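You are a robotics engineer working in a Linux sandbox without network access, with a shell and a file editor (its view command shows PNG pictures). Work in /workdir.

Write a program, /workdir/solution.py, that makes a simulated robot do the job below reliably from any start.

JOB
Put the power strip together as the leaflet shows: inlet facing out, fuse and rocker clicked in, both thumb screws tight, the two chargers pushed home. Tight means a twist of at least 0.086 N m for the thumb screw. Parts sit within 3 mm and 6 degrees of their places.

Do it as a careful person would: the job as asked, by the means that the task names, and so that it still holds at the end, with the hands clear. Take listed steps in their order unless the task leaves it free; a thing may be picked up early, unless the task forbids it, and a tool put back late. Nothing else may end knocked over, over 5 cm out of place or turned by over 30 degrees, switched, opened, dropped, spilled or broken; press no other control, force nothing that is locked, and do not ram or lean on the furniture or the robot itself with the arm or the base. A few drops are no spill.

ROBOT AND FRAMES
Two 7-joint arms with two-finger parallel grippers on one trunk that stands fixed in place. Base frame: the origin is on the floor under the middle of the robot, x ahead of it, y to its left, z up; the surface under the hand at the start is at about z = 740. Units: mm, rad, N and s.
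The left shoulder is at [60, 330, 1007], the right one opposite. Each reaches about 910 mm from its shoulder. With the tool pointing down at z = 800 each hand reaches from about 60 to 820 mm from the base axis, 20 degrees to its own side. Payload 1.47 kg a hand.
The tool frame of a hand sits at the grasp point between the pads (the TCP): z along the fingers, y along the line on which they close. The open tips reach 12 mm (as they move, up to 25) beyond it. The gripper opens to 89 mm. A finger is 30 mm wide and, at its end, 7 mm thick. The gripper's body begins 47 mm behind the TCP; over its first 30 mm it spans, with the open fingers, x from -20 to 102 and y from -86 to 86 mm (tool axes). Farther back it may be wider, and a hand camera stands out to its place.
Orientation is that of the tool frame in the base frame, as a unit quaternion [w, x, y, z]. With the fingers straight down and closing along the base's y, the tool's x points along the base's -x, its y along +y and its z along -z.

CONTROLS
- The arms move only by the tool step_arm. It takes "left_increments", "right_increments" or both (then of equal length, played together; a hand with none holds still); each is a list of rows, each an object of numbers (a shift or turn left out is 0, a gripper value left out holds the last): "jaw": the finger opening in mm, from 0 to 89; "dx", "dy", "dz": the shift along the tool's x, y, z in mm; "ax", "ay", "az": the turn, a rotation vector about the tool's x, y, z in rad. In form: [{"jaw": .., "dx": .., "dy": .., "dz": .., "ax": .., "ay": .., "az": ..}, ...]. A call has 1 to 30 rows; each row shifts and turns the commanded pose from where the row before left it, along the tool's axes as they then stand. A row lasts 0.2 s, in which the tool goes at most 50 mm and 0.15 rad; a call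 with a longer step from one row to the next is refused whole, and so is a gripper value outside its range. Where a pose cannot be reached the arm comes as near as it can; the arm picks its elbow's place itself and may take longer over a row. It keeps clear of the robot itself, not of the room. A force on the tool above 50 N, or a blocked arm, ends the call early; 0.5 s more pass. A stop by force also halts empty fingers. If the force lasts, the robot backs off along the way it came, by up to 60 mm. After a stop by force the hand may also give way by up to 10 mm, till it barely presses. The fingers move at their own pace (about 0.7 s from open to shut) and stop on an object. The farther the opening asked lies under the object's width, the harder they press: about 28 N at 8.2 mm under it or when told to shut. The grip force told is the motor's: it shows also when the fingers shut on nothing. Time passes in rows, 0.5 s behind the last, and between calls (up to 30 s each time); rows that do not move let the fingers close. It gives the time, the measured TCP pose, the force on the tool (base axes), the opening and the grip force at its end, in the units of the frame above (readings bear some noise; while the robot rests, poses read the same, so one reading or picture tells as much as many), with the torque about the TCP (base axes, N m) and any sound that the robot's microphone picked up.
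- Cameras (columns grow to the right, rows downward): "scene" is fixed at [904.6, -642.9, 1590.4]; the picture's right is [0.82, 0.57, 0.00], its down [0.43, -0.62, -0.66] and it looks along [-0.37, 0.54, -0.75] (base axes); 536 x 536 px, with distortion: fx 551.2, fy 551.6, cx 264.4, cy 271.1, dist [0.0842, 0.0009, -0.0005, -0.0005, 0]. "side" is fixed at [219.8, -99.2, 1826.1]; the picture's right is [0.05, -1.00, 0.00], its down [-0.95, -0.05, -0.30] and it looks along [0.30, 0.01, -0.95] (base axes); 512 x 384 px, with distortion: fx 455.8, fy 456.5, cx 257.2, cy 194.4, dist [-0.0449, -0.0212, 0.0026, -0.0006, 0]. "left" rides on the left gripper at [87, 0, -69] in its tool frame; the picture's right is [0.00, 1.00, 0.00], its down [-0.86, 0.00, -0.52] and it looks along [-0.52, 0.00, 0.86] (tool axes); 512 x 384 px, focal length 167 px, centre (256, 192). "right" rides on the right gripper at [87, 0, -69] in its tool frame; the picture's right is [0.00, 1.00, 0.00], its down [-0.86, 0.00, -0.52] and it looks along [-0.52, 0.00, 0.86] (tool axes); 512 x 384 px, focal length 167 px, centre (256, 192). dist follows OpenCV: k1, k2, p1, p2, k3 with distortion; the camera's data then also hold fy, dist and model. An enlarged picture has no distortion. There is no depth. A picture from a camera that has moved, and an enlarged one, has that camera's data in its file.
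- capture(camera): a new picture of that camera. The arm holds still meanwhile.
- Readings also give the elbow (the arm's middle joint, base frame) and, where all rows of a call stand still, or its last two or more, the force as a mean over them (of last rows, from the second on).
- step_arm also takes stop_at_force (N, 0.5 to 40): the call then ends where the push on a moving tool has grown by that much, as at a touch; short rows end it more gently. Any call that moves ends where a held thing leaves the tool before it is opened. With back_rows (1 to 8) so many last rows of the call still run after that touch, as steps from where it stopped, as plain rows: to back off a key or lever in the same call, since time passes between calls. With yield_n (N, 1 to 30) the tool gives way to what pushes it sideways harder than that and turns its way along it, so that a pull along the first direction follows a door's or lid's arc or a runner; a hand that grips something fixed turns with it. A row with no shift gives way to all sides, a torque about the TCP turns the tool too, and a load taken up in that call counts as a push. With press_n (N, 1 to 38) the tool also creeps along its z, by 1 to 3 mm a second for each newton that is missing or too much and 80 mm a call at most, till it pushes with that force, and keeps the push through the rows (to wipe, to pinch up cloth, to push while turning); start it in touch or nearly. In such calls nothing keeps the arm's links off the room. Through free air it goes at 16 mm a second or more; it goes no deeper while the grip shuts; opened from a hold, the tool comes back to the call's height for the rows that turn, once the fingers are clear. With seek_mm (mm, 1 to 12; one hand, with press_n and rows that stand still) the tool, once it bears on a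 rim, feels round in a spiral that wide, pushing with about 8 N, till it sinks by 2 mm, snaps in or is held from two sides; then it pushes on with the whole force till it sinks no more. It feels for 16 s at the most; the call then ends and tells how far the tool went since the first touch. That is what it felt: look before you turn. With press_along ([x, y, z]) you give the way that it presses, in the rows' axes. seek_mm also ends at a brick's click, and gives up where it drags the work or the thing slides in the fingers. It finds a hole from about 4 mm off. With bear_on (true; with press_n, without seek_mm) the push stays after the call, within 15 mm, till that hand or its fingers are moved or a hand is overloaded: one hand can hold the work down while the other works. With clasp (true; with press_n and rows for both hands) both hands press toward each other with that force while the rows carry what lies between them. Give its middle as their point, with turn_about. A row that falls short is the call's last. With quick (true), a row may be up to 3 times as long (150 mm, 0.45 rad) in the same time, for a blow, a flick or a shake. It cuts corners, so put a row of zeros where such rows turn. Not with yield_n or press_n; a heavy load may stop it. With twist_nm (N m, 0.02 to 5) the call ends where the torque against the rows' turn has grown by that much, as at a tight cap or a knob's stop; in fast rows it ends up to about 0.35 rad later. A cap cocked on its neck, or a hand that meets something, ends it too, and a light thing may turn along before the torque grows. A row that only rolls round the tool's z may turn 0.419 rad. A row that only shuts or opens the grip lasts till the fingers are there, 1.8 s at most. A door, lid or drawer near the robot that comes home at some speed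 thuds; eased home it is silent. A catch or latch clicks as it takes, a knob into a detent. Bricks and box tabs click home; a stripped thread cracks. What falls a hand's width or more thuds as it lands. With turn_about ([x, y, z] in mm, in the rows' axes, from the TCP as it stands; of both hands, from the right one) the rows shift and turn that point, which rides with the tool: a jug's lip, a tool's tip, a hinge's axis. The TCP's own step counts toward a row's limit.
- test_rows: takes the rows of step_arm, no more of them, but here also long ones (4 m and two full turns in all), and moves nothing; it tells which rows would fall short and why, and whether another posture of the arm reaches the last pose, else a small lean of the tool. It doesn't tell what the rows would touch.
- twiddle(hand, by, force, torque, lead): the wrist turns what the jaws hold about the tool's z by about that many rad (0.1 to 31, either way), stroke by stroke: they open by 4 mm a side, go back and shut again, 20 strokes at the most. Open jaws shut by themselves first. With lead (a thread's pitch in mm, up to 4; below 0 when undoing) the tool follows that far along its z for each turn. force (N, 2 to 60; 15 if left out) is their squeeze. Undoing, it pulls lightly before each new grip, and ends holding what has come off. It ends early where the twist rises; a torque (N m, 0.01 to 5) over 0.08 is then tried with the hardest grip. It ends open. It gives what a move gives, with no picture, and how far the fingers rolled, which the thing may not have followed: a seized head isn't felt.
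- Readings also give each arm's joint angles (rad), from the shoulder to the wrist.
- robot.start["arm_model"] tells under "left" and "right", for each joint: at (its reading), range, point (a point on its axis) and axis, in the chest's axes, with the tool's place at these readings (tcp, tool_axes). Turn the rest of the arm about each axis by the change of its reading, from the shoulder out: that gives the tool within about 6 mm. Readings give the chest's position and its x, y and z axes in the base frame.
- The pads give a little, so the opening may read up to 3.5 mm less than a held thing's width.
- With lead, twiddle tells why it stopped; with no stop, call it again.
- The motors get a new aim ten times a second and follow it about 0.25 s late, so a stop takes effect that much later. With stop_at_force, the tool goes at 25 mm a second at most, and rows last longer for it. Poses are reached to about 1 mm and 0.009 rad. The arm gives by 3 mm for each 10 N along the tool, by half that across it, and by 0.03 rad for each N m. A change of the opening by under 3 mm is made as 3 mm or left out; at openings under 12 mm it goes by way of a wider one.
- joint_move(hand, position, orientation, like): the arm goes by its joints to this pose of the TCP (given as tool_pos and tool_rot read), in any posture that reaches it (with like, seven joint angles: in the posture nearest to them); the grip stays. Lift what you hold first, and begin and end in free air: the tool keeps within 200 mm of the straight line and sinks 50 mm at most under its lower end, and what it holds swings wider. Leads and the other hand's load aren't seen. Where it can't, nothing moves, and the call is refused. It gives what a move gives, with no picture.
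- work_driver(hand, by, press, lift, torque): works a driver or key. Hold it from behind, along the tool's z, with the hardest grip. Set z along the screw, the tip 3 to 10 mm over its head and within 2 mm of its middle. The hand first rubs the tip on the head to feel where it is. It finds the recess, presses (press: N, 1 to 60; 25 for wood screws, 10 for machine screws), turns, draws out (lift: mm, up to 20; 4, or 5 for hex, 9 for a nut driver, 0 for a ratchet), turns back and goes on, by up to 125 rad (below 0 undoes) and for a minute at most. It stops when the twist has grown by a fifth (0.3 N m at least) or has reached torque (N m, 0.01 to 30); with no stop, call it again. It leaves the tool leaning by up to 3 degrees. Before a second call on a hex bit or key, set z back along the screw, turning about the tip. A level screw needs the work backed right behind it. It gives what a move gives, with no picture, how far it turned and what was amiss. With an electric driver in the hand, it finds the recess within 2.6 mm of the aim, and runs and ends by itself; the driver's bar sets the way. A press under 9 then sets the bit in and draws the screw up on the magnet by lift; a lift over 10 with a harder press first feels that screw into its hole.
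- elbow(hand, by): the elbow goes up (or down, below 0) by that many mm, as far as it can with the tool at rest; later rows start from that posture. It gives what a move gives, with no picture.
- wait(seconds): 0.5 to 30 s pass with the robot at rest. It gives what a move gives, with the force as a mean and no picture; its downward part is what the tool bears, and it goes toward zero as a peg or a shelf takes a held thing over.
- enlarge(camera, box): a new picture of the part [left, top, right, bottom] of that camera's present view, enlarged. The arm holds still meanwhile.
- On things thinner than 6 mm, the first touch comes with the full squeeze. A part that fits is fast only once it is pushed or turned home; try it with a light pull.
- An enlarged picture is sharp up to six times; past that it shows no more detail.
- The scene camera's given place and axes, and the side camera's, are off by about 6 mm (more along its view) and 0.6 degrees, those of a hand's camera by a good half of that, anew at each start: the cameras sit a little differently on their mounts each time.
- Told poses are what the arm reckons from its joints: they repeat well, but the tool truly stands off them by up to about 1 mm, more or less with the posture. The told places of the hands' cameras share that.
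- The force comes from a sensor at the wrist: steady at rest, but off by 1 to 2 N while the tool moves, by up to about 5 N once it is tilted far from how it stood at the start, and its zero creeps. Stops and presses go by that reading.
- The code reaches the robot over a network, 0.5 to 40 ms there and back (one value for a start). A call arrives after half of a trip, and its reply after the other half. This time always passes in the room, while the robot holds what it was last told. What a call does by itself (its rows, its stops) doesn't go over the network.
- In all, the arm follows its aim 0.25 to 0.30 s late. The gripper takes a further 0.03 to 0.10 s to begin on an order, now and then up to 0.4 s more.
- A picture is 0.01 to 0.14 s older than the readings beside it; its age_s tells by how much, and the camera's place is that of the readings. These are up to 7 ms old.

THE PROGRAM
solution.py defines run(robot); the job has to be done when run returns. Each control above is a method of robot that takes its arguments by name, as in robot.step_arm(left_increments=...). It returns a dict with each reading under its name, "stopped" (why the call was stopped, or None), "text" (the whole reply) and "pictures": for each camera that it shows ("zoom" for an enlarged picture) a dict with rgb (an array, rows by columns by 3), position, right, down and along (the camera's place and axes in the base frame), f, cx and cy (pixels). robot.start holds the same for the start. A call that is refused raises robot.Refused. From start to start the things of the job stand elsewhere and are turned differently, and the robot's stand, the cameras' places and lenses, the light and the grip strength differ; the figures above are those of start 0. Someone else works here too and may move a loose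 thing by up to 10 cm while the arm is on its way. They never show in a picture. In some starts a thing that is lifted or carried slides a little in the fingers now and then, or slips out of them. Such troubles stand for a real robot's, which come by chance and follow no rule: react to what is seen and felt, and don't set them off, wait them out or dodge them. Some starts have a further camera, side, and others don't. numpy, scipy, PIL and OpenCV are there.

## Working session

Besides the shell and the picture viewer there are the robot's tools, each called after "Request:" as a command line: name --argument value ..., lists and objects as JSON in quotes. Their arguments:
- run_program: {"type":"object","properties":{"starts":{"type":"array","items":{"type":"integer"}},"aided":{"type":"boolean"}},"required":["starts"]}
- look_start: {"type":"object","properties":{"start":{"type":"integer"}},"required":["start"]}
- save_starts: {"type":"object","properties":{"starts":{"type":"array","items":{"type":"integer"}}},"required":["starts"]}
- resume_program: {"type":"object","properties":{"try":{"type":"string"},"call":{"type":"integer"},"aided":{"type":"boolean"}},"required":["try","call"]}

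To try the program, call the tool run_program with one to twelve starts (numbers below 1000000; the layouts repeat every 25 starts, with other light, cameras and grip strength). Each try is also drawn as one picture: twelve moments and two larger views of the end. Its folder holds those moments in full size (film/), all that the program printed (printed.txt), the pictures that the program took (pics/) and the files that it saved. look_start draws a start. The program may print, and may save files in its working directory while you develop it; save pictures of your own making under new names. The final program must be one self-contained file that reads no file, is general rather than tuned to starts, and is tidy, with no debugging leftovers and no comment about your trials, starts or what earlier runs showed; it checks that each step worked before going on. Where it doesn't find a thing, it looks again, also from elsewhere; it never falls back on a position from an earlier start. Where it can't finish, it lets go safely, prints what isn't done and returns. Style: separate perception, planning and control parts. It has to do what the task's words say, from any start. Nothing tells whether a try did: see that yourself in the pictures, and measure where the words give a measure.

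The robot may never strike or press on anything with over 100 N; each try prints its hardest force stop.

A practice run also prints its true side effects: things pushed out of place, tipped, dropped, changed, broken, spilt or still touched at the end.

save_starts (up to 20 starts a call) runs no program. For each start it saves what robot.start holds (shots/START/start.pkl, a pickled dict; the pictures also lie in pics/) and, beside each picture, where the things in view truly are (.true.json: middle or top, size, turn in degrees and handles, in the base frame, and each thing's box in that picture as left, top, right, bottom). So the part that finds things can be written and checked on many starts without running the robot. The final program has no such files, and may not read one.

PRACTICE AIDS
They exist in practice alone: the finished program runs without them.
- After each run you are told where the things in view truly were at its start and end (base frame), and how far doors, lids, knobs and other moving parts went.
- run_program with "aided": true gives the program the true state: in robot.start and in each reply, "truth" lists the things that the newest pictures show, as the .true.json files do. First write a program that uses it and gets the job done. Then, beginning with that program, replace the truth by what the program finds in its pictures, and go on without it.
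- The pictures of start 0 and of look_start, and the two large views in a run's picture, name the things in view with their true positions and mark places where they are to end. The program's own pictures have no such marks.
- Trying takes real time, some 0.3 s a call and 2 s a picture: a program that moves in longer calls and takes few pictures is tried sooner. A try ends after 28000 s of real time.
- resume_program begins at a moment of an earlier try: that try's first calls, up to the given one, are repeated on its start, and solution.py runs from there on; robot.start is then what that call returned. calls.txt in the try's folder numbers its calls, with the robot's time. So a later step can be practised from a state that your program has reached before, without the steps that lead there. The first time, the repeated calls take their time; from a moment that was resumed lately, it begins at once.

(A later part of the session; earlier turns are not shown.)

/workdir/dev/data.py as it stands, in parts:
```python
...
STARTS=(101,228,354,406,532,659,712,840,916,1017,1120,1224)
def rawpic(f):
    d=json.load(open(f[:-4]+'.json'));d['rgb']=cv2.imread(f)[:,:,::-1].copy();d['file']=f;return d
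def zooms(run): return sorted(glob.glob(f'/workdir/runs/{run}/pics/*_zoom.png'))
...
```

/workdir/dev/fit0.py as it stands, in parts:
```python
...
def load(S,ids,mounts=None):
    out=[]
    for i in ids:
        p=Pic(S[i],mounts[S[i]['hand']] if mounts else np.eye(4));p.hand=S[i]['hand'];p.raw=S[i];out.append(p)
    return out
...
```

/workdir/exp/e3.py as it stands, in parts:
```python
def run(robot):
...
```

```bash
cd /workdir && cat dev/mini.py dev/fit0.py dev/m_parts.py dev/data.py mont.py
```

```text
import pickle, time, numpy as np
VERB=False
from scipy.spatial.transform import Rotation as Rot
np.set_printoptions(precision=2,suppress=True,linewidth=200)
def T_(R=None,p=(0,0,0)):
    T=np.eye(4); T[:3,3]=p
    if R is not None: T[:3,:3]=R
    return T
def rv(v): return Rot.from_rotvec(v).as_matrix()
def Rz(d): return rv([0,0,np.radians(d)])
def Ry(d): return rv([0,np.radians(d),0])
def Rx(d): return rv([np.radians(d),0,0])
def down(p,yaw=180,pitch=0):
    # tool x heading yaw; pitch>0 moves the fingers toward tool +x
    return T_(Rz(yaw)@np.diag([1.,-1,-1])@Ry(pitch),p)
class Mini:
    def __init__(s,robot):
        s.r=robot; s.last=robot.start; s.shots=[]
        s.cmd={h:s.pose(h) for h in('left','right')}
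    def pose(s,h,r=None):
        r=r or s.last; q=r[h+'_tool_rot']
        return T_(Rot.from_quat([*q[1:],q[0]]).as_matrix(),r[h+'_tool_pos'])
    def rows(s,A,B,step=45,jaw=None,turn=.14):
        w=Rot.from_matrix(A[:3,:3].T@B[:3,:3]).as_rotvec(); d=B[:3,3]-A[:3,3]
        n=max(1,int(np.ceil(max(np.linalg.norm(d)/step,np.linalg.norm(w)/turn))))
        out=[];R=A[:3,:3]
        for i in range(n):
            t=R.T@d/n; row=dict(zip(('dx','dy','dz','ax','ay','az'),map(float,[*t,*(w/n)])))
            if jaw is not None: row['jaw']=jaw
            out.append(row); R=R@rv(w/n)
        return out
    def step(s,h,rows,**k):
        t=time.time(); t0=s.last['time_s']
        s.last=s.r.step_arm(**{h+'_increments':rows},**k)
        s.dt=(round(time.time()-t,2),round(s.last['time_s']-t0,2))
        return s.last
    def move(s,h,B,jaw=None,step=45,frm='cmd',**k):
        s.step(h,s.rows(s.cmd[h] if frm=='cmd' else s.pose(h),B,step,jaw),**k); s.cmd[h]=B.copy()
        s.report(h,B)
        if s.last['stopped']: s.cmd[h]=s.pose(h)
    def report(s,h,B):
        P=s.pose(h)
        if VERB or s.last['stopped']: print(h,B[:3,3],'err',P[:3,3]-B[:3,3],np.degrees(Rot.from_matrix(P[:3,:3]@B[:3,:3].T).as_rotvec()),'q',np.array(s.last[h+'_joint angles']),'F',s.last[h+'_contact_force'],'w',s.last[h+'_grip_width'],s.dt,s.last['stopped'])
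    def jmove(s,h,B,like=None):
        q=Rot.from_matrix(B[:3,:3]).as_quat(); t=time.time(); t0=s.last['time_s']
        k={} if like is None else dict(like=list(map(float,like)))
        try: s.last=s.r.joint_move(hand=h,position=list(map(float,B[:3,3])),orientation=[float(q[3]),*map(float,q[:3])],**k)
        except s.r.Refused as e: print('REFUSED',e); return False
        s.dt=(round(time.time()-t,2),round(s.last['time_s']-t0,2))
        s.cmd[h]=B.copy(); s.report(h,B); return True
    def look(s,h,pt,zoom,tag=''):
        P=s.pose(h); l=P[:3,:3].T@(np.array(pt)-P[:3,3])-[87,0,-69]
        z=l@[-.517,0,.856]; u=256+167.4*l[1]/z; v=192+167.4*(l@[-.856,0,-.517])/z
        a,b=256/zoom,192/zoom; u=np.clip(u,a,512-a); v=np.clip(v,b,384-b); t=time.time()
        r=s.r.enlarge(camera=h,box=[float(u-a),float(v-b),float(u+a),float(v+b)])
        p=dict(r['pictures']['zoom']); p.update(tag=tag,hand=h,tool=P,jaw=s.last[h+'_grip_width'],q=s.last[h+'_joint angles'],other=s.pose('left' if h=='right' else 'right'),ojaw=s.last[('left' if h=='right' else 'right')+'_grip_width'])
        s.shots.append(p); print('  shot',len(s.shots)-1,tag,p['f'],round(time.time()-t,2)); return r
    def save(s): pickle.dump(s.shots,open('shots.pkl','wb'))
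def viewpose(target,dist,yaw,pitch=0,off=15):
    # tool pose such that target lies 'off' degrees above the camera axis (toward the picture's top)
    T=down([0,0,0],yaw,pitch); a=np.radians(31.1-off)
    l=np.array([87,0,-69])+dist*np.array([-np.sin(a),0,np.cos(a)])
    T[:3,3]=np.array(target)-T[:3,:3]@l
    return T
UPPER=np.array([52.5,0,293.]);FORE=np.array([-77.5,0,342.5]);HAND=np.array([-76.,0,246.8])
LIM=np.array([[-3.054,3.054],[-2.024,2.059],[-3.054,3.054],[-.052,3.159],[-3.054,3.054],[-1.658,3.106],[-3.054,3.054]])
def rz(a):
    a=np.asarray(a,float);c,s=np.cos(a),np.sin(a);o=np.zeros_like(a)
    return np.stack([c,-s,o,s,c,o,o,o,o+1],-1).reshape(a.shape+(3,3))
def ry(a):
    a=np.asarray(a,float);c,s=np.cos(a),np.sin(a);o=np.zeros_like(a)
    return np.stack([c,o,s,o,o+1,o,-s,o,c],-1).reshape(a.shape+(3,3))
def SG(h): return np.array([-1,1,-1,1,-1,1,-1.]) if h=='left' else np.ones(7)
def SH(h): return np.array([60,330 if h=='left' else -330,1007.])
def fk(h,q):
    q=np.array(q)*SG(h);R=rz(q[0])@ry(q[1])@rz(q[2]);E=SH(h)+R@UPPER;R=R@ry(q[3]);W=E+R@FORE;R=R@rz(q[4])@ry(q[5])
    return T_(R@rz(q[6]+np.pi),W+R@HAND)
def ik(h,T):
    q7=np.tile(np.linspace(-2.9,2.9,233),2);sg=np.repeat([1,-1],233)
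    R6=T[:3,:3]@rz(-q7-np.pi);w=T[:3,3]-R6@HAND-SH(h);d=np.linalg.norm(w,axis=1);w=w/d[:,None]
    la,lb=np.linalg.norm(UPPER),np.linalg.norm(FORE);c=(d*d-la*la-lb*lb)/(2*la*lb);ok=abs(c)<1
    q4=np.arccos(np.clip(c,-1,1))+.3998;l=UPPER+ry(q4)@FORE;al=np.arctan2(l[:,0],l[:,2]);be=q4-al
    y6=R6[:,:,1];k=(y6*w).sum(1);e1=y6-k[:,None]*w;n=np.linalg.norm(e1,axis=1);e1/=n[:,None];e2=np.cross(w,e1)
    cs=-k/np.tan(be)/n;ok&=abs(cs)<1;cs=np.clip(cs,-1,1);x=cs[:,None]*e1+(sg*np.sqrt(1-cs*cs))[:,None]*e2
    R3=np.stack([x,np.cross(w,x),w],-1)@ry(-al);M=np.swapaxes(R3@ry(q4),1,2)@R6
    q5=np.arctan2(-M[:,0,1],M[:,1,1]);q6=np.arctan2(-M[:,2,0],M[:,2,2])
    s=np.where(R3[:,2,0]<0,1,-1);q2=s*np.arccos(np.clip(R3[:,2,2],-1,1));q1=np.arctan2(s*R3[:,1,2],s*R3[:,0,2]);q3=np.arctan2(s*R3[:,2,1],-s*R3[:,2,0])
    side=np.cross([0,0,1],w);side/=np.linalg.norm(side,axis=1)[:,None];sw=np.arctan2(-(x*side).sum(1),-(x*np.cross(w,side)).sum(1))
    Q=np.stack([q1,q2,q3,q4,q5,q6,q7],1)*SG(h);ok&=((Q>LIM[:,0]+.1)&(Q<LIM[:,1]-.1)).all(1)
    cost=sw**2+.15*q5**2+3*np.maximum(0,.4-abs(q6))**2+1e9*~ok;i=cost.argmin()
    return Q[i] if ok[i] else None
def go(m,h,T):
    q=ik(h,T)
    if q is None: print('no ik',T[:3,3]);return False
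    return m.jmove(h,T,q)
import pickle,sys,time
np.set_printoptions(precision=2,suppress=True,linewidth=200)
class Pic:
    def __init__(s,raw,mount=np.eye(4)):
        s.rgb=raw['rgb'];s.f=raw['f'];s.c=np.array([raw['cx'],raw['cy']])-.5
        R=Rotation.from_matrix(np.array([raw['right'],raw['down'],raw['along']]).T).as_matrix()
        s.told=frame(R,raw['position']);s.pose=s.told@mount
        s.smooth=cv2.GaussianBlur(s.rgb.astype('f4'),(0,0),.7)
    def project(s,P):
        l=carry(inverse(s.pose),P);return s.c+s.f*l[...,:2]/np.maximum(l[...,2:],1)
    def peaks(s,uv,n,reach):
        o=np.arange(-reach-2,reach+3);t=n[:,::-1]*[1,-1]
        g=uv[:,None]+o[None,:,None]*n[:,None]
        pr=sum(cv2.remap(s.smooth,(g+k*t[:,None]).astype('f4'),None,cv2.INTER_LINEAR,borderMode=cv2.BORDER_REPLICATE) for k in(-2,0,2))/3
        G=length(pr[:,2:]-pr[:,:-2])/2;a,b,c=G[:,:-2],G[:,1:-1],G[:,2:]
        pk=(b>=a)&(b>c);pos=o[2:-2]+np.where(pk,.5*(a-c)/np.minimum(a-2*b+c,-1e-6),0)
        return pos,np.where(pk&(b>2.5),b,0)
def measure(pic,shape,pose,reach,block=None):
    P,t,idx=shape.edges_seen_from(carry(inverse(pose),pic.pose[:3,3]))
    W=carry(pose,P);uv=pic.project(W);d=pic.project(carry(pose,P+t))-uv;n=unit(d)[:,::-1]*[1,-1]
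    ok=(uv>3).all(1)&(uv<[508,380]).all(1)&(length(d)>.25*pic.f/length(W-pic.pose[:3,3]))
    if block is not None: ok&=~block(W)
    uv,n,idx,P=uv[ok],n[ok],idx[ok],P[ok]
    if not len(uv): return idx,P,uv,n,np.zeros(0),np.zeros(0)
    pos,st=pic.peaks(uv,n,reach);sc=np.sqrt(st)*np.exp(-.5*(pos/(reach*.5))**2);j=sc.argmax(1);r=np.arange(len(j))
    return idx,P,uv,n,pos[r,j],st[r,j]
def allpts(shape,eye):
    points, tangents, first, second = np.split(shape.edges[:, :12], 4, axis=1)
    out = unit(np.cross(tangents, eye-points))
    return points + out * (shape.edges[:,12] * np.sign(dot(out, first + second)))[:, None]
def overlay(pic,shape,pose,sc=2,im=None):
    if im is None: im=cv2.resize(pic.rgb[:,:,::-1],None,fx=sc,fy=sc,interpolation=cv2.INTER_CUBIC)
    idx,P,uv,n,d,st=measure(pic,shape,pose,3)
    for p,dd,s in zip(uv,d,st): cv2.circle(im,tuple(np.round(((p+.5)*sc-.5)*8).astype(int)),8,(0,255,0) if s>0 and abs(dd)<1 else (0,0,255),-1,cv2.LINE_AA,3)
    return im
def bundle(pics,build,par,pose,psig,free,mounts=None,reaches=(8,5,3,3,2,2),vsig=(.4,.0007),verbose=True,prior=None):
    """pics have .hand; mounts: dict hand->4x4 (estimated if given)"""
    par=dict(par);p0=dict(par);pose0=pose.copy() if prior is None else prior;V=np.zeros((len(pics),6));H=list(mounts or {});nf=len(free);N=nf+6+6*len(H)+6*len(pics)
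    for reach in reaches:
        sh=build(par);shs=[]
        for k in free:
            for e in (1e-3,-1e-3):
                s2=build({**par,k:par[k]+e})
                if len(s2.edges)==len(sh.edges): break
            else: print('count changes',k);s2=sh
            shs.append((s2,e))
        J=[];r=[];w=[]
        for i,pic in enumerate(pics):
            if mounts: pic.pose=pic.told@mounts[pic.hand]
            T=nudged(pose,V[i]);idx,P,uv,n,d,st=measure(pic,sh,T,reach,getattr(pic,'block',None));j=np.zeros((len(d),N));eye=carry(inverse(T),pic.pose[:3,3])
            for k,(s2,e) in enumerate(shs): j[:,k]=dot(pic.project(carry(T,allpts(s2,eye)[idx]))-uv,n)/e
            for k in range(6):
                e=np.eye(6)[k]*1e-5;j[:,nf+k]=j[:,nf+6+6*len(H)+6*i+k]=dot(pic.project(carry(nudged(T,e),P))-uv,n)/1e-5
                if mounts:
                    keep=pic.pose;pic.pose=pic.told@nudged(mounts[pic.hand],e);j[:,nf+6+6*H.index(pic.hand)+k]=dot(pic.project(carry(T,P))-uv,n)/1e-5;pic.pose=keep
            J.append(j);r.append(d);w.append(st/(st+8))
        J=np.vstack(J);r=np.concatenate(r);w=np.concatenate(w)
        pm=np.r_[[p0[k]-par[k] for k in free],offset(pose0,pose),*[offset(np.eye(4),mounts[h]) for h in H],-V.ravel()]
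        ps=np.r_[[1.5]*nf,psig,([3]*3+[.006]*3)*len(H),([vsig[0]]*3+[vsig[1]]*3)*len(pics)];x=np.zeros(N)
        for it in range(6):
            e=r-J@x;ww=w/(1+(e/(reach/4))**2)/2
            A=J.T@(J*ww[:,None])+np.diag(ps**-2.);x=np.linalg.solve(A,J.T@(ww*r)+pm/ps**2)
        for k,key in enumerate(free): par[key]+=x[k]
        pose=nudged(pose,x[nf:nf+6])
        for k,h in enumerate(H): mounts[h]=nudged(mounts[h],x[nf+6+6*k:nf+12+6*k])
        V+=x[nf+6+6*len(H):].reshape(-1,6)
    sd=np.sqrt(np.diag(np.linalg.inv(A)))
    if verbose:
        print('med res',np.median(abs(e[w>0])).round(2),'pose',pose[:3,3],np.degrees(turn_vector(pose[:3,:3])),'view sd',V.std(0)[:3])
        print(' '.join(f'{k}={par[k]:.2f}({sd[i]:.2f})' for i,k in enumerate(free)))
        for h in H: o=offset(mounts[h],np.eye(4));print(h,o[:3],np.degrees(o[3:]))
    if mounts:
        for pic in pics: pic.pose=pic.told@mounts[pic.hand]
    return par,pose,V
def load(S,ids,mounts=None):
    out=[]
    for i in ids:
        p=Pic(S[i],mounts[S[i]['hand']] if mounts else np.eye(4));p.hand=S[i]['hand'];p.raw=S[i];out.append(p)
    return out
def tile(ims,cols,name='v/a.png'):
    ims=list(ims)
    while len(ims)%cols: ims.append(np.zeros_like(ims[0]))
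    cv2.imwrite(name,np.vstack([np.hstack(ims[i:i+cols]) for i in range(0,len(ims),cols)]))
Shape._sample_faces=lambda *a:None
for f in('src/00_head.py','src/10_shape.py','src/30_vision.py'): exec(open(f).read())
_sf=Shape._sample_faces
exec(open('dev/fit0.py').read())
from types import SimpleNamespace as NS
import collections
TABLE_RGB=np.array([90,115,90.]);COLOURS=collections.defaultdict(lambda:(lambda a,b,l:np.hypot(a+.22,b+.22)>.13))
S=pickle.load(open('d1/shots.pkl','rb'))
def cup(p):
    p=NS(**p);return Shape([box(p.a,p.b,(p.z0,18),'grey'),rod(0,0,p.r,(p.fz,18),'grey',hollow=True)]+[s for k in(1,-1) for s in(rod(0,k*p.hy,p.hr,(p.z0,p.fz),'grey',hollow=True),box(p.la,(k*p.l0,k*p.b),(-18,p.z0),'grey'))],1.5137)
def switch(p):
    p=NS(**p);return Shape([box(p.a,p.b,(-19,p.z),'blue'),box(p.c,p.d,(p.z,p.t),'white')],1.5137)
def inlet(p):
    p=NS(**p);return Shape([box(p.a,p.b,(-12.5,p.z),'black')],1.5137,[(x,y,p.z+.02) for x,y in((p.x0,0),(p.x1,p.w),(p.x1,p.s),(p.x2,p.s),(p.x2,-p.s),(p.x1,-p.s),(p.x1,-p.w))])
def rocker(p):
    p=NS(**p);return Shape([box(p.a,p.b,(-8,p.z),'red',bevel=p.r)],1.5137)
def screw(p):
    p=NS(**p);return Shape([rod(0,0,p.r,(p.h,12),'black'),rod(0,0,p.s,(p.t,p.h),'steel')],1.0137)
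def fuse(p):
    p=NS(**p);return Shape([rod(0,0,p.r,p.c,'white'),rod(0,0,p.s,(p.c,p.t),'steel'),rod(0,0,p.s,(-p.c,-p.t),'steel')],1.0137)
def charger(p):
    p=NS(**p);return Shape([box(p.a,p.b,(p.z1,32),'yellow',bevel=p.bev),rod(0,0,p.r,(p.z0,p.z1),'yellow')]+[rod(0,k*p.py,p.pr,(p.t,p.z0),'steel') for k in(1,-1)],1.5137)
def rail(p):
    p=NS(**p);return Shape([box(p.a,p.b,(-10,p.z),'brass')]+[box((x+k*p.t0,x+k*p.t1),p.c,(p.z,p.top),'brass') for x in(-p.x1,-p.x0,p.x0,p.x1) for k in(1,-1)],2.0137)
def bar(p):
    p=NS(**p);return Shape([box(p.a,p.b,(-9.5,p.z),'copper'),box(around(p.x,p.c),p.d,(p.z,p.top),'copper')],2.0137)
def cover(p):
    p=NS(**p);W='white';return Shape([box(p.a,p.b,16.5,W),box(157,26,(-16.5,p.z),W,hollow=True),box(around(p.wx,p.wa),p.wb,(p.z,16.5),W,hollow=True)]+[rod(x,0,p.sr,(p.z,16.5),W,hollow=True) for x in(p.s1,p.s2)]+[rod(p.h+p.pitch*i,0,p.r,(p.z,16.5),W,hollow=True) for i in range(4)],2.0137)
LY=turn(90*DEG*Y)
jobs=dict(cup=(cup,dict(a=21,b=22,z0=0,r=18.5,fz=4,hy=9.5,hr=2.7,la=21.01,l0=17),(13,16,19),[453,-236,758],-161,None),
 rocker=(rocker,dict(a=9,b=13,z=8,r=1),(14,17,20),[482,-145,748],-1,None),
 screw=(screw,dict(r=9,h=0,s=2,t=-12),(14,17,20),[431,-156,749],None,LY),
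 fuse=(fuse,dict(r=3,c=10,s=3.1,t=16),(15,18,21),[426,-68,743],None,LY),
 cover=(cover,dict(a=160,b=29,z=13.5,wx=-76,wa=10,wb=14,sr=2.5,s1=-126,s2=145,h=-30,pitch=46,r=19),(22,23,24),[697,-137,756.5],-86,None),
 switch=(switch,dict(a=11,b=15,z=13,c=3,d=5,t=19),(31,39,47,54),[437,102,759],-133,None),
 inlet=(inlet,dict(a=12,b=13,z=12.3,x0=-8.5,x1=0,x2=8,w=7.5,s=2.8),(32,40,55),[462,-21,752.5],-15,None),
 charger=(charger,dict(a=13,b=17,z1=2,bev=3,r=18,z0=-14,py=9.5,pr=2.1,t=-31),(30,38,46,53),[467,40,758.3],None,turn(100*DEG*Y)),
 rail=(rail,dict(a=93,b=3.5,z=-6,t0=2.6,t1=4.2,c=3.49,top=10,x0=23,x1=69),(33,34,41,42,48,49),[711,143,750],90,None),
 bar=(bar,dict(a=93,b=3,z=-5.5,x=0,c=6,d=1.25,top=9.5),(35,36,43,44,50,51,57,58),[568,260,757.5],-77,None))
def P2(p):
    q=Picture(p.raw,inverse(p.told)@p.pose,np.ones(3));return q
def locate(p,sh,pose,yaws):
    q=P2(p);c=search(q,sh,[swung(pose,y*DEG*Z,pose[:3,3]) for y in yaws],8)
    return max((fit(q,sh,T,Estimate(T,covariance_of(np.array([3,3,.1]),[.1,.1,5]))) for T in c),key=lambda e:e.score)
mounts=pickle.load(open('d1/base.pkl','rb'))[2];mounts['left']=np.eye(4)
Shape._sample_faces=_sf
found={}
for name,(b,par,ids,c,yaw,R) in jobs.items():
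    sh=b(par);pose=frame(R if yaw is None else turn(yaw*DEG*Z),c);pics=load(S,ids,mounts)
    found[name]=[(p,locate(p,sh,pose,range(0,360,10) if yaw is None else(-1,0,1))) for p in pics]
    print(name,[(round(e.edges,2),(e.pose[:2,3]-c[:2]).round(1).tolist()) for p,e in found[name]])
# mounts from the fitted poses' corners
for h in HANDS:
    names=[n for n in found if found[n][0][0].hand==h];shs={n:jobs[n][0](jobs[n][1]) for n in names}
    obs={n:[(p,e,p.project(carry(e.pose,shs[n].corners*.3+[0,0,shs[n].high[2]*.6*(jobs[n][4] is not None and n not in('rail','bar'))]))) for p,e in found[n] if e.edges>.5] for n in names}
    def res(x):
        r=[x[:3]/2,x[3:6]/.006]
        for i,n in enumerate(names):
            T=nudged(obs[n][0][1].pose,np.r_[x[6+3*i:8+3*i],0,0,0,x[8+3*i]]);r.append((T[:2,3]-jobs[n][3][:2])/.7)
            for p,e,uv in obs[n]:
                p.pose=p.told@nudged(np.eye(4),x[:6]);r.append((p.project(carry(T,shs[n].corners*.3+[0,0,shs[n].high[2]*.6*(jobs[n][4] is not None and n not in('rail','bar'))]))-uv).ravel()/5)
        return np.concatenate(r)
    o=least_squares(res,np.zeros(6+3*len(names)),loss='soft_l1');print(h,o.x[:3],np.degrees(o.x[3:6]))
    if h=='left':mounts[h]=nudged(np.eye(4),o.x[:6])
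    for i,n in enumerate(names): found[n]=nudged(obs[n][0][1].pose,np.r_[o.x[6+3*i:8+3*i],0,0,0,o.x[8+3*i]])
ims=[]
for name,(b,par,ids,c,yaw,R) in jobs.items():
    Shape._sample_faces=_sf
    pics=load(S,ids,mounts);sh=b(par)
    for p in pics:   # take out each view's shift
        e=locate(p,sh,found[name],(0,))
        if length(e.pose[:3,3]-found[name][:3,3])<3: p.pose=shifted(p.pose,found[name][:3,3]-e.pose[:3,3])
    Shape._sample_faces=lambda *a:None
    print('==',name,c,end=' ');par,pose,V=bundle(pics,b,par,found[name],[3,3,.3,.003,.003,.03],list(par),reaches=(10,8,6,4,3,2,2),vsig=(.6,.001))
    sh=b(par);i=min(1,len(ids)-1) if name!='cup' and name!='cover' else 0;ims.append(overlay(pics[i],sh,nudged(pose,V[i]),1))
tile(ims,3);pickle.dump(mounts,open('d1/mounts.pkl','wb'))
import glob,json,cv2,numpy as np
STARTS=(101,228,354,406,532,659,712,840,916,1017,1120,1224)
def rawpic(f):
    d=json.load(open(f[:-4]+'.json'));d['rgb']=cv2.imread(f)[:,:,::-1].copy();d['file']=f;return d
def zooms(run): return sorted(glob.glob(f'/workdir/runs/{run}/pics/*_zoom.png'))
def truth(s):
    th={}
    for f in glob.glob(f'/workdir/shots/{s%25}/pics/*.true.json'):
        for t in json.load(open(f))['things']: th[(t['name'],tuple(t['centre']))]=t
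    return list(th.values())
import sys,cv2,numpy as np
# mont.py out cols scale files...
out,cols,sc=sys.argv[1],int(sys.argv[2]),float(sys.argv[3])
ims=[cv2.imread(f) for f in sys.argv[4:]]
h=max(i.shape[0] for i in ims);w=max(i.shape[1] for i in ims)
L=[]
for f,i in zip(sys.argv[4:],ims):
    c=np.zeros((h,w,3),np.uint8);c[:i.shape[0],:i.shape[1]]=i
    c=cv2.resize(c,None,fx=sc,fy=sc,interpolation=cv2.INTER_CUBIC if sc>1 else cv2.INTER_AREA)
    cv2.putText(c,f.split('/')[-1][:-4],(3,12),0,0.4,(0,255,255),1)
    L.append(c)
while len(L)%cols:L.append(np.zeros_like(L[0]))
cv2.imwrite(out,np.vstack([np.hstack(L[i:i+cols]) for i in range(0,len(L),cols)]))
```

```bash
cd /workdir && sed -i "s/names=\[n for n in found if found\[n\]\[0\]\[0\].hand==h\]/names=[n for n in found if S[jobs[n][2][0]]['hand']==h]/" dev/m_parts.py && time OMP_NUM_THREADS=1 python dev/m_parts.py 2>&1 | tail -50
```

```text
cup [(np.float32(0.34), [2.3, 0.6]), (np.float32(0.29), [-0.7, 1.1]), (np.float32(0.44), [-0.2, -0.6])]
rocker [(np.float32(0.83), [1.7, -0.8]), (np.float32(0.52), [-1.0, 1.5]), (np.float32(0.69), [0.5, -2.6])]
screw [(np.float32(0.37), [3.6, 0.6]), (np.float32(0.35), [2.0, 1.6]), (np.float32(0.68), [0.1, -1.5])]
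fuse [(np.float32(0.57), [1.4, 0.6]), (np.float32(0.58), [-0.2, 2.5]), (np.float32(0.55), [-0.4, -0.8])]
cover [(np.float32(0.46), [0.0, 0.8]), (np.float32(0.44), [2.6, -0.9]), (np.float32(0.45), [0.2, 0.8])]
switch [(np.float32(0.68), [2.5, -1.3]), (np.float32(0.74), [1.9, 3.1]), (np.float32(0.93), [-3.6, -0.1]), (np.float32(0.85), [-1.2, 4.1])]
inlet [(np.float32(0.66), [2.7, -1.2]), (np.float32(0.64), [2.6, 3.0]), (np.float32(0.77), [0.1, 3.1])]
charger [(np.float32(0.66), [2.5, -1.3]), (np.float32(0.47), [1.8, 4.1]), (np.float32(0.47), [-2.5, 0.6]), (np.float32(0.47), [-1.2, 3.9])]
rail [(np.float32(0.82), [1.9, -0.7]), (np.float32(0.61), [2.3, -0.6]), (np.float32(0.91), [1.7, 3.5]), (np.float32(0.83), [1.8, 3.5]), (np.float32(0.93), [-2.3, -0.1]), (np.float32(0.93), [-2.2, 0.0])]
bar [(np.float32(0.9), [2.2, -1.4]), (np.float32(0.89), [2.2, -1.7]), (np.float32(0.9), [0.8, 4.3]), (np.float32(0.9), [1.3, 2.4]), (np.float32(0.95), [-2.7, -0.4]), (np.float32(0.95), [-2.8, 0.9]), (np.float32(0.91), [-1.5, 4.7]), (np.float32(0.9), [-1.4, 4.6])]
left [-2.31  2.2   0.77] [0.07 0.02 0.14]
Traceback (most recent call last):
  File "/workdir/dev/m_parts.py", line 62, in <module>
    o=least_squares(res,np.zeros(6+3*len(names)),loss='soft_l1');print(h,o.x[:3],np.degrees(o.x[3:6]))
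  File "/workdir/dev/m_parts.py", line 58, in res
    T=nudged(obs[n][0][1].pose,np.r_[x[6+3*i:8+3*i],0,0,0,x[8+3*i]]);r.append((T[:2,3]-jobs[n][3][:2])/.7)
             ~~~~~~^^^
IndexError: list index out of range
real	0m5.118s
user	0m4.828s
sys	0m0.365s
```

```bash
cd /workdir && python mont.py v/a.png 3 1 d1/13.png d1/16.png d1/19.png d1/14.png d1/17.png d1/20.png d1/22.png d1/23.png d1/24.png
```

```text
(no output)
```

View /workdir/v/a.png

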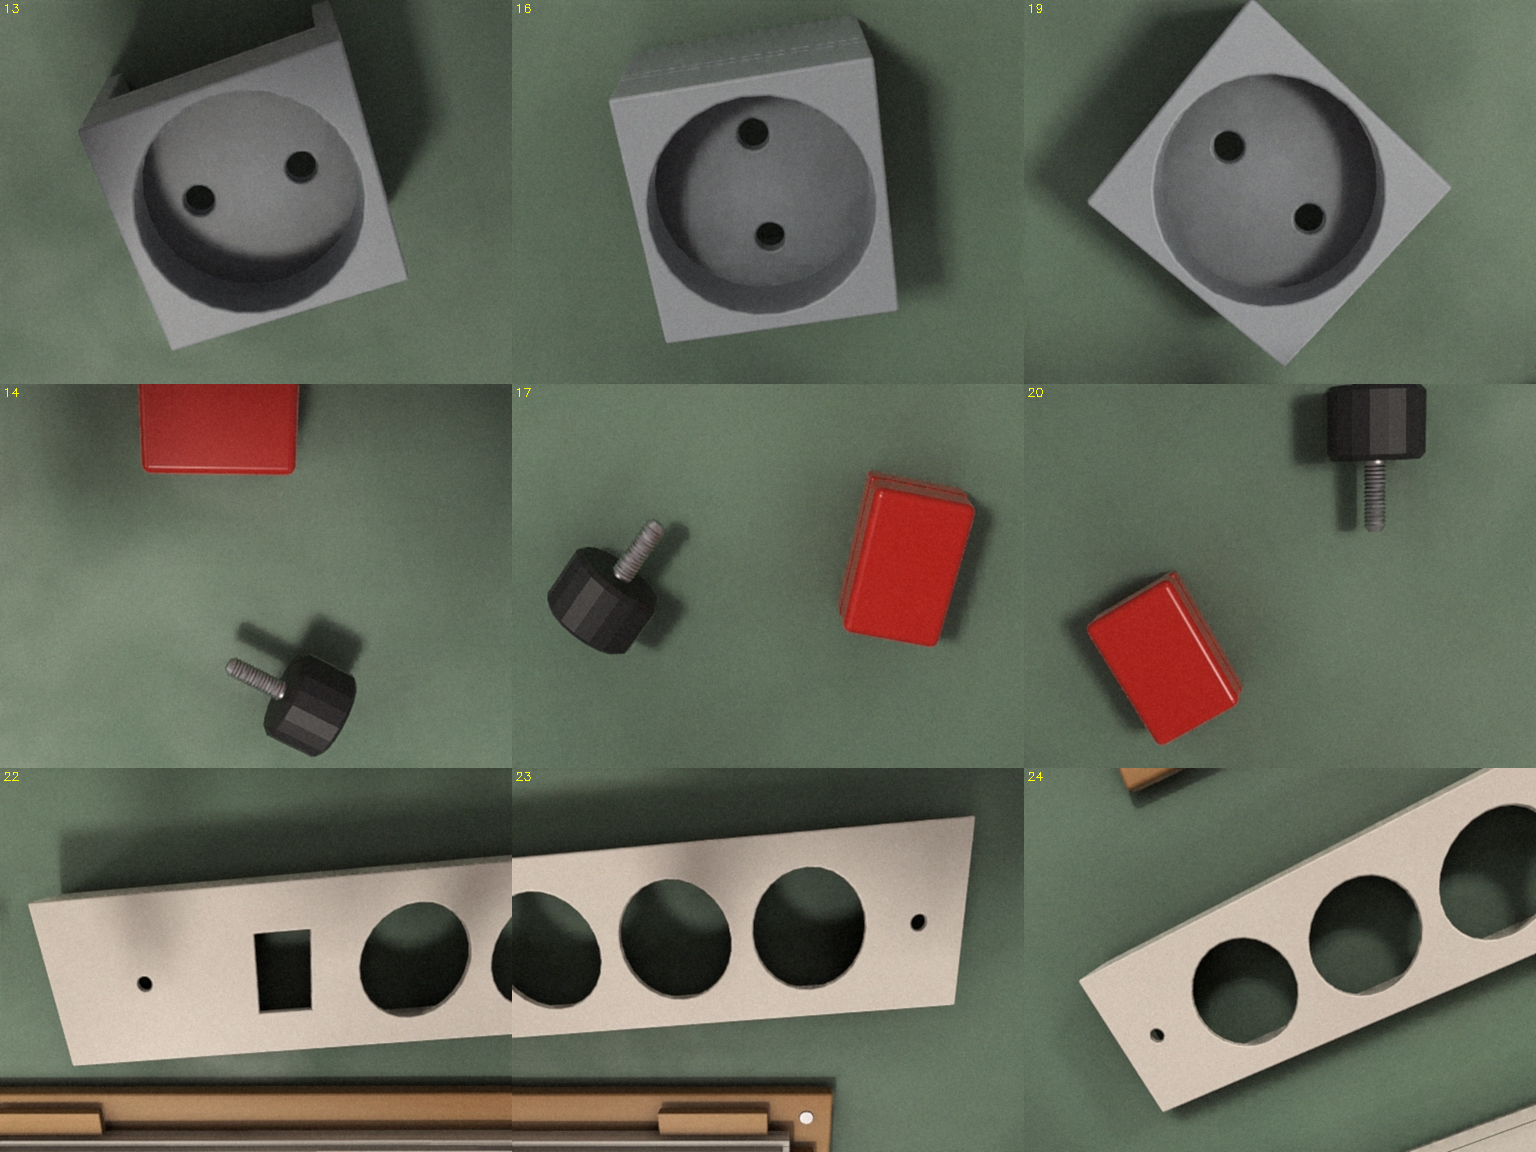

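```bash
cd /workdir && sed -i "s/if e.edges>.5\]/if e.edges>(.5 if h=='left' else .2)]/" dev/m_parts.py && sed -i "s/^    print(name,\[(round/    0 and print(name,[(round/" dev/m_parts.py && time OMP_NUM_THREADS=1 python dev/m_parts.py 2>&1 | tail -50
```

```text
left [-2.31  2.2   0.77] [0.07 0.02 0.14]
right [1.61 0.54 0.28] [-0.31  0.06 -0.14]
== cup [453, -236, 758] med res 0.28 pose [ 453.16 -235.75  757.87] [   0.02    0.11 -161.92] view sd [0.05 0.16 0.08]
a=20.06(0.06) b=21.01(0.06) z0=2.75(0.28) r=18.30(0.05) fz=6.30(0.19) hy=9.09(0.05) hr=2.70(0.03) la=20.05(0.10) l0=18.11(0.18)
== rocker [482, -145, 748] med res 0.11 pose [ 482.03 -145.1   748.08] [-0.02 -0.01 -1.36] view sd [0.47 0.46 0.09]
a=8.60(0.14) b=12.46(0.12) z=8.35(0.74) r=1.15(0.50)
== screw [431, -156, 749] med res 0.73 pose [ 432.   -155.59  749.04] [ 88.73  54.16 -88.84] view sd [0.19 0.58 0.03]
r=8.69(0.08) h=0.78(0.11) s=1.76(0.06) t=-10.87(0.13)
== fuse [426, -68, 743] med res 0.14 pose [426.05 -67.89 743.02] [ 1.97 89.99 -1.97] view sd [0.07 0.23 0.04]
r=2.74(0.03) c=9.67(0.06) s=1.82(0.06) t=15.67(0.08)
== cover [697, -137, 756.5] med res 0.14 pose [ 697.32 -138.03  755.71] [  0.11  -0.   -86.17] view sd [1.39 1.42 0.29]
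a=156.22(0.32) b=28.28(0.06) z=16.40(0.19) wx=-74.34(0.20) wa=9.41(0.07) wb=13.48(0.08) sr=2.48(0.07) s1=-123.20(0.31) s2=141.56(0.32) h=-29.33(0.16) pitch=44.91(0.10) r=18.77(0.04)
== switch [437, 102, 759] med res 0.2 pose [436.8  102.85 758.91] [  -0.08   -0.11 -133.05] view sd [0.14 0.1  0.27]
a=10.83(0.04) b=14.78(0.05) z=13.56(0.28) c=2.93(0.03) d=4.88(0.05) t=19.25(0.29)
== inlet [462, -21, 752.5] med res 0.22 pose [462.56 -20.53 752.44] [ -0.08   0.11 -15.25] view sd [0.06 0.02 0.13]
a=11.81(0.05) b=12.89(0.05) z=12.65(0.32) x0=-8.24(0.13) x1=1.04(0.06) x2=8.26(0.09) w=7.52(0.11) s=2.83(0.05)
== charger [467, 40, 758.3] med res 0.4 pose [467.68  40.87 758.36] [ 8.23 99.64 -6.82] view sd [0.47 0.06 0.2 ]
a=12.57(0.20) b=17.99(0.06) z1=2.19(0.15) bev=3.95(0.29) r=17.10(0.08) z0=-15.06(0.16) py=9.52(0.04) pr=1.61(0.03) t=-30.87(0.20)
== rail [711, 143, 750] med res 0.22 pose [711.12 143.9  750.04] [-0.02  0.01 90.37] view sd [0.25 0.21 0.11]
a=94.03(0.32) b=3.43(0.02) z=-9.70(0.34) t0=2.74(0.04) t1=4.30(0.05) c=3.36(0.04) top=7.21(0.42) x0=23.25(0.07) x1=69.85(0.21)
== bar [568, 260, 757.5] med res 0.26 pose [567.64 261.34 757.51] [  0.04   0.01 -77.01] view sd [0.15 0.38 0.11]
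a=92.81(0.32) b=2.91(0.02) z=-6.55(0.36) x=0.25(0.41) c=6.69(0.09) d=1.30(0.04) top=9.42(0.43)
real	0m15.056s
user	0m14.783s
sys	0m0.407s
```

View /workdir/v/a.png

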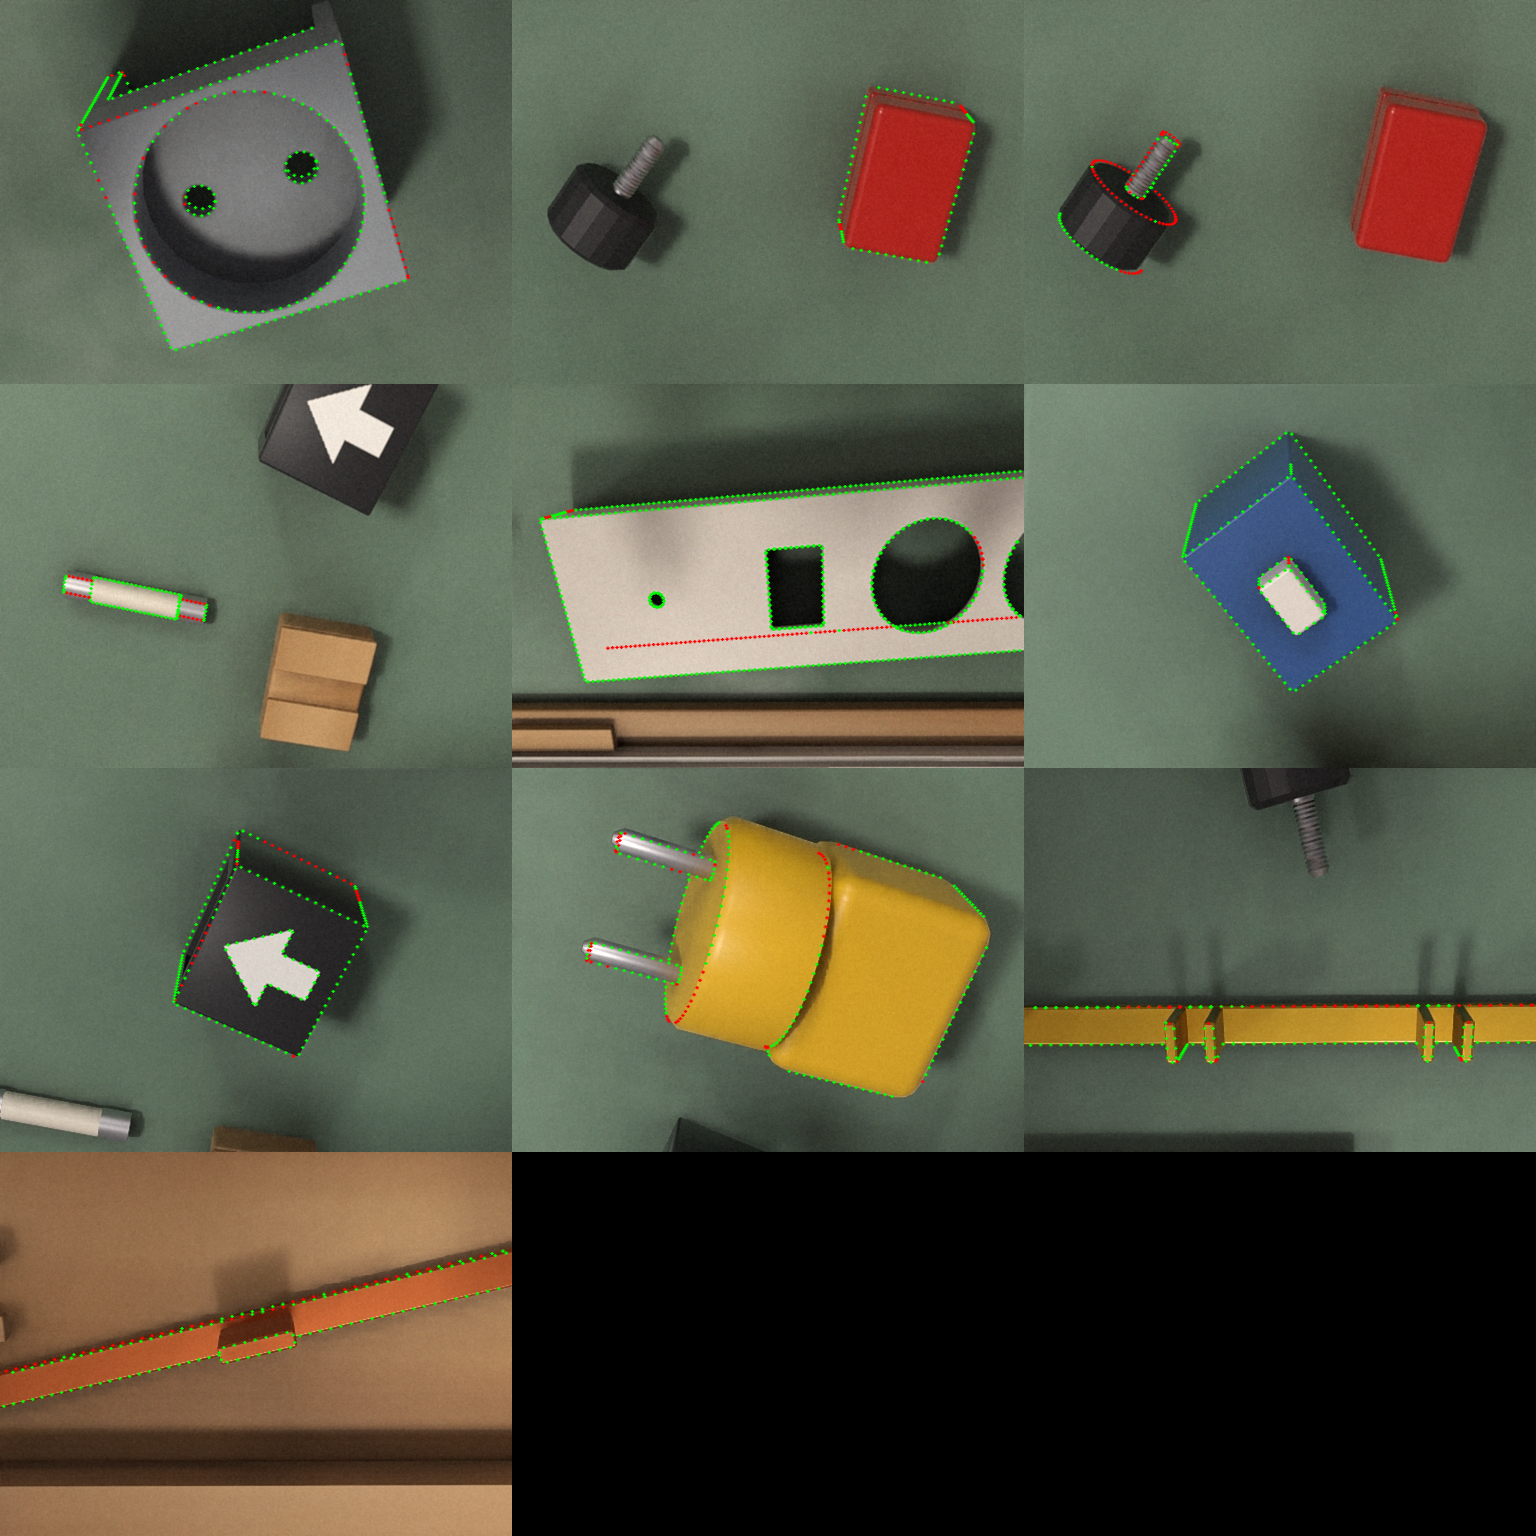

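```bash
cd /workdir && cat > /tmp/f.py <<'E'
exec(open('dev/data.py').read())
import subprocess
fs=[]
for s in STARTS[:5]:
    z=zooms(f'006_start{s}');fs+=[z[68],z[103]]
    print([(round(rawpic(f)['f'],1),round(rawpic(f)['cx'],1),round(rawpic(f)['cy'],1)) for f in fs[-2:]])
subprocess.run(['python','mont.py','v/a.png','3','1','d1/25.png','d1/27.png','d1/29.png']+fs[:6])
import pickle
S=pickle.load(open('d1/shots.pkl','rb'))
for i in (25,26,27,28,29): print(S[i]['f'],S[i]['cx'],S[i]['cy'],S[i]['jaw'])
E
python /tmp/f.py; cat dev/m_base.py
```

```text
[(420.1, 256.0, 55.2), (420.1, 256.0, 55.2)]
[(420.1, 256.0, 55.2), (420.1, 256.0, 55.2)]
[(420.1, 256.0, 55.2), (420.1, 256.0, 55.2)]
[(420.1, 256.0, 55.2), (420.1, 256.0, 55.2)]
[(420.1, 256.0, 55.2), (420.1, 256.0, 55.2)]
418.5 256.0 67.0 88.8
418.5 256.0 67.0 60.0
418.5 256.0 67.0 40.0
418.5 256.0 67.0 20.0
418.5 256.0 67.0 0.0
for f in('src/00_head.py','src/10_shape.py','dev/fit0.py'): exec(open(f).read())
from types import SimpleNamespace as NS
S=pickle.load(open('d1/shots.pkl','rb'))
par=dict(jx=178,jy=44,jz=4,cz=8,cy0=29.3,cy1=39.3,cx0=100,cx1=150,ex0=160.3,ex1=170.3,ey=20,fz=7,wz=13,lz=17,ly1=26,ly0=23,lx1=157,lx0=154,ly2=16,
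 iz=13.1,iy0=13.6,iy1=16,ix0=-132.2,ix1=-130.5,p1=-125.5,p2=145,pz=42,pr=4,pb=34,hr=2.2,sx=-75.5,sa=11.6,sb=15.6,st=2,sz=13,mx=39,ml=93.6,mt=2,mz=13,w0=3.7,w1=5.5,w2=13.6,w3=15.5,rz=15,rh=1.5,ry=15.6,
 fx=-103,fy=12,fw=3,f0=3.2,f1=5.5,fz1=22,fz0=15,gy0=17,gy1=19,gx=4,gz=21,nx=168,ny=36,nr=3,nz=5)
def build(p):
    p=NS(**p);W='white'
    s=[box(p.jx,p.jy,(0,p.jz),'wood'),box(160,29,(p.jz,p.fz),W),box((-160,-157),p.ly0,(p.fz,p.wz),W),box((p.lx0,160),p.ly0,(p.fz,p.wz),W),box((p.lx0,p.lx1),p.ly0,(p.wz,p.lz),W),
       box((p.ix0,p.ix1),p.iy1,(p.fz,p.iz),W),box(around(p.sx,p.sa+p.st),p.sb+p.st,(p.fz,p.sz),W),box(around(p.sx,p.sa),p.sb,(p.fz,p.sz),W,hollow=True)]
    for x in(p.p1,p.p2): s+=[rod(x,0,p.pr,(p.fz,p.pb),W),rod(x,0,p.pr,(p.pb,p.pz),'brass'),rod(x,0,p.hr,(p.pb+1,p.pz),'brass',hollow=True)]
    for k in(1,-1):
        r=lambda a,b:(k*a,k*b)
        s+=[box((p.cx0,p.cx1),r(p.cy0,p.cy1),(p.jz,p.cz),'wood'),box((-p.cx0,-p.cx1),r(p.cy0,p.cy1),(p.jz,p.cz),'wood'),box(r(p.ex0,p.ex1),p.ey,(p.jz,p.cz),'wood'),
            box(160,r(p.ly0,29),(p.fz,p.wz),W),box(p.lx1,r(p.ly0,p.ly1),(p.wz,p.lz),W),box((-p.lx1,-p.lx0),r(p.ly2,p.ly0),(p.wz,p.lz),W),
            box((-157,p.ix0),r(p.iy0,p.iy1),(p.fz,p.iz),W),box(around(p.mx,p.ml),r(p.w0,p.w1),(p.fz,p.mz),W),box(around(p.mx,p.ml),r(p.w2,p.w3),(p.fz,p.mz),W),
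            box((p.mx+k*p.ml,p.mx+k*(p.ml+p.mt)),p.w3,(p.fz,p.mz),W),
            box(around(p.fx,p.f1),around(k*p.fy,p.fw),(p.fz,p.fz1),'brass'),box(around(p.fx,p.f0),around(k*p.fy,p.fw),(p.fz0,p.fz1),'brass',hollow=True),box(around(p.fx,p.gx),r(p.gy0,p.gy1),(p.fz,p.gz),W),
            rod(p.nx,k*p.ny,p.nr,(p.jz,p.nz),'steel'),rod(-p.nx,k*p.ny,p.nr,(p.jz,p.nz),'steel')]
        s+=[box(around(p.mx+46*i,p.rh),r(p.ry,p.ly0),(p.fz,p.rz),W) for i in range(-2,3)]
    return Shape(s,2.0137)
if __name__=='__main__':
    mounts={'right':np.eye(4)}
    pics=load(S,range(12));pose=frame(turn(-89.5*DEG*Z),[586,-79.5,740])
    # start from the hand-marked points
    obs={(-125.5,0,42):{0:(246.5,227),1:(237.5,213.5),2:(247,176.5),3:(262,219.5)},(-160,-29,13):{0:(130,303),1:(116,35),3:(361,316)},(-160,29,13):{0:(107,74),1:(362,35),3:(161,316),2:(414,207)},(145,0,42):{10:(18,316)}}
    def res(x):
        r=[x[:3]/3,x[3:6]/.006]
        for P,o in obs.items():
            for j,uv in o.items():
                pics[j].pose=pics[j].told@nudged(np.eye(4),x[:6]);r.append(pics[j].project(carry(nudged(pose,np.r_[x[6:8],0,0,0,x[8]]),P))-uv)
        return np.concatenate(r)
    o=least_squares(res,np.zeros(9));x=o.x;print(x,o.fun.std());mounts['right']=nudged(np.eye(4),x[:6]);pose=nudged(pose,np.r_[x[6:8],0,0,0,x[8]])
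    sig=[5,5,.01,1e-4,1e-4,.02]
    free=[k for k in par if k not in('fz',)]
    par,pose,V=bundle(pics,build,par,pose,sig,free,mounts,reaches=(6,4,4,3,3,2))
    pickle.dump((par,pose,mounts),open('d1/base.pkl','wb'))
    sh=build(par);tile([overlay(pics[i],sh,nudged(pose,V[i]),1.6) for i in(0,1,10,11)],2)
```

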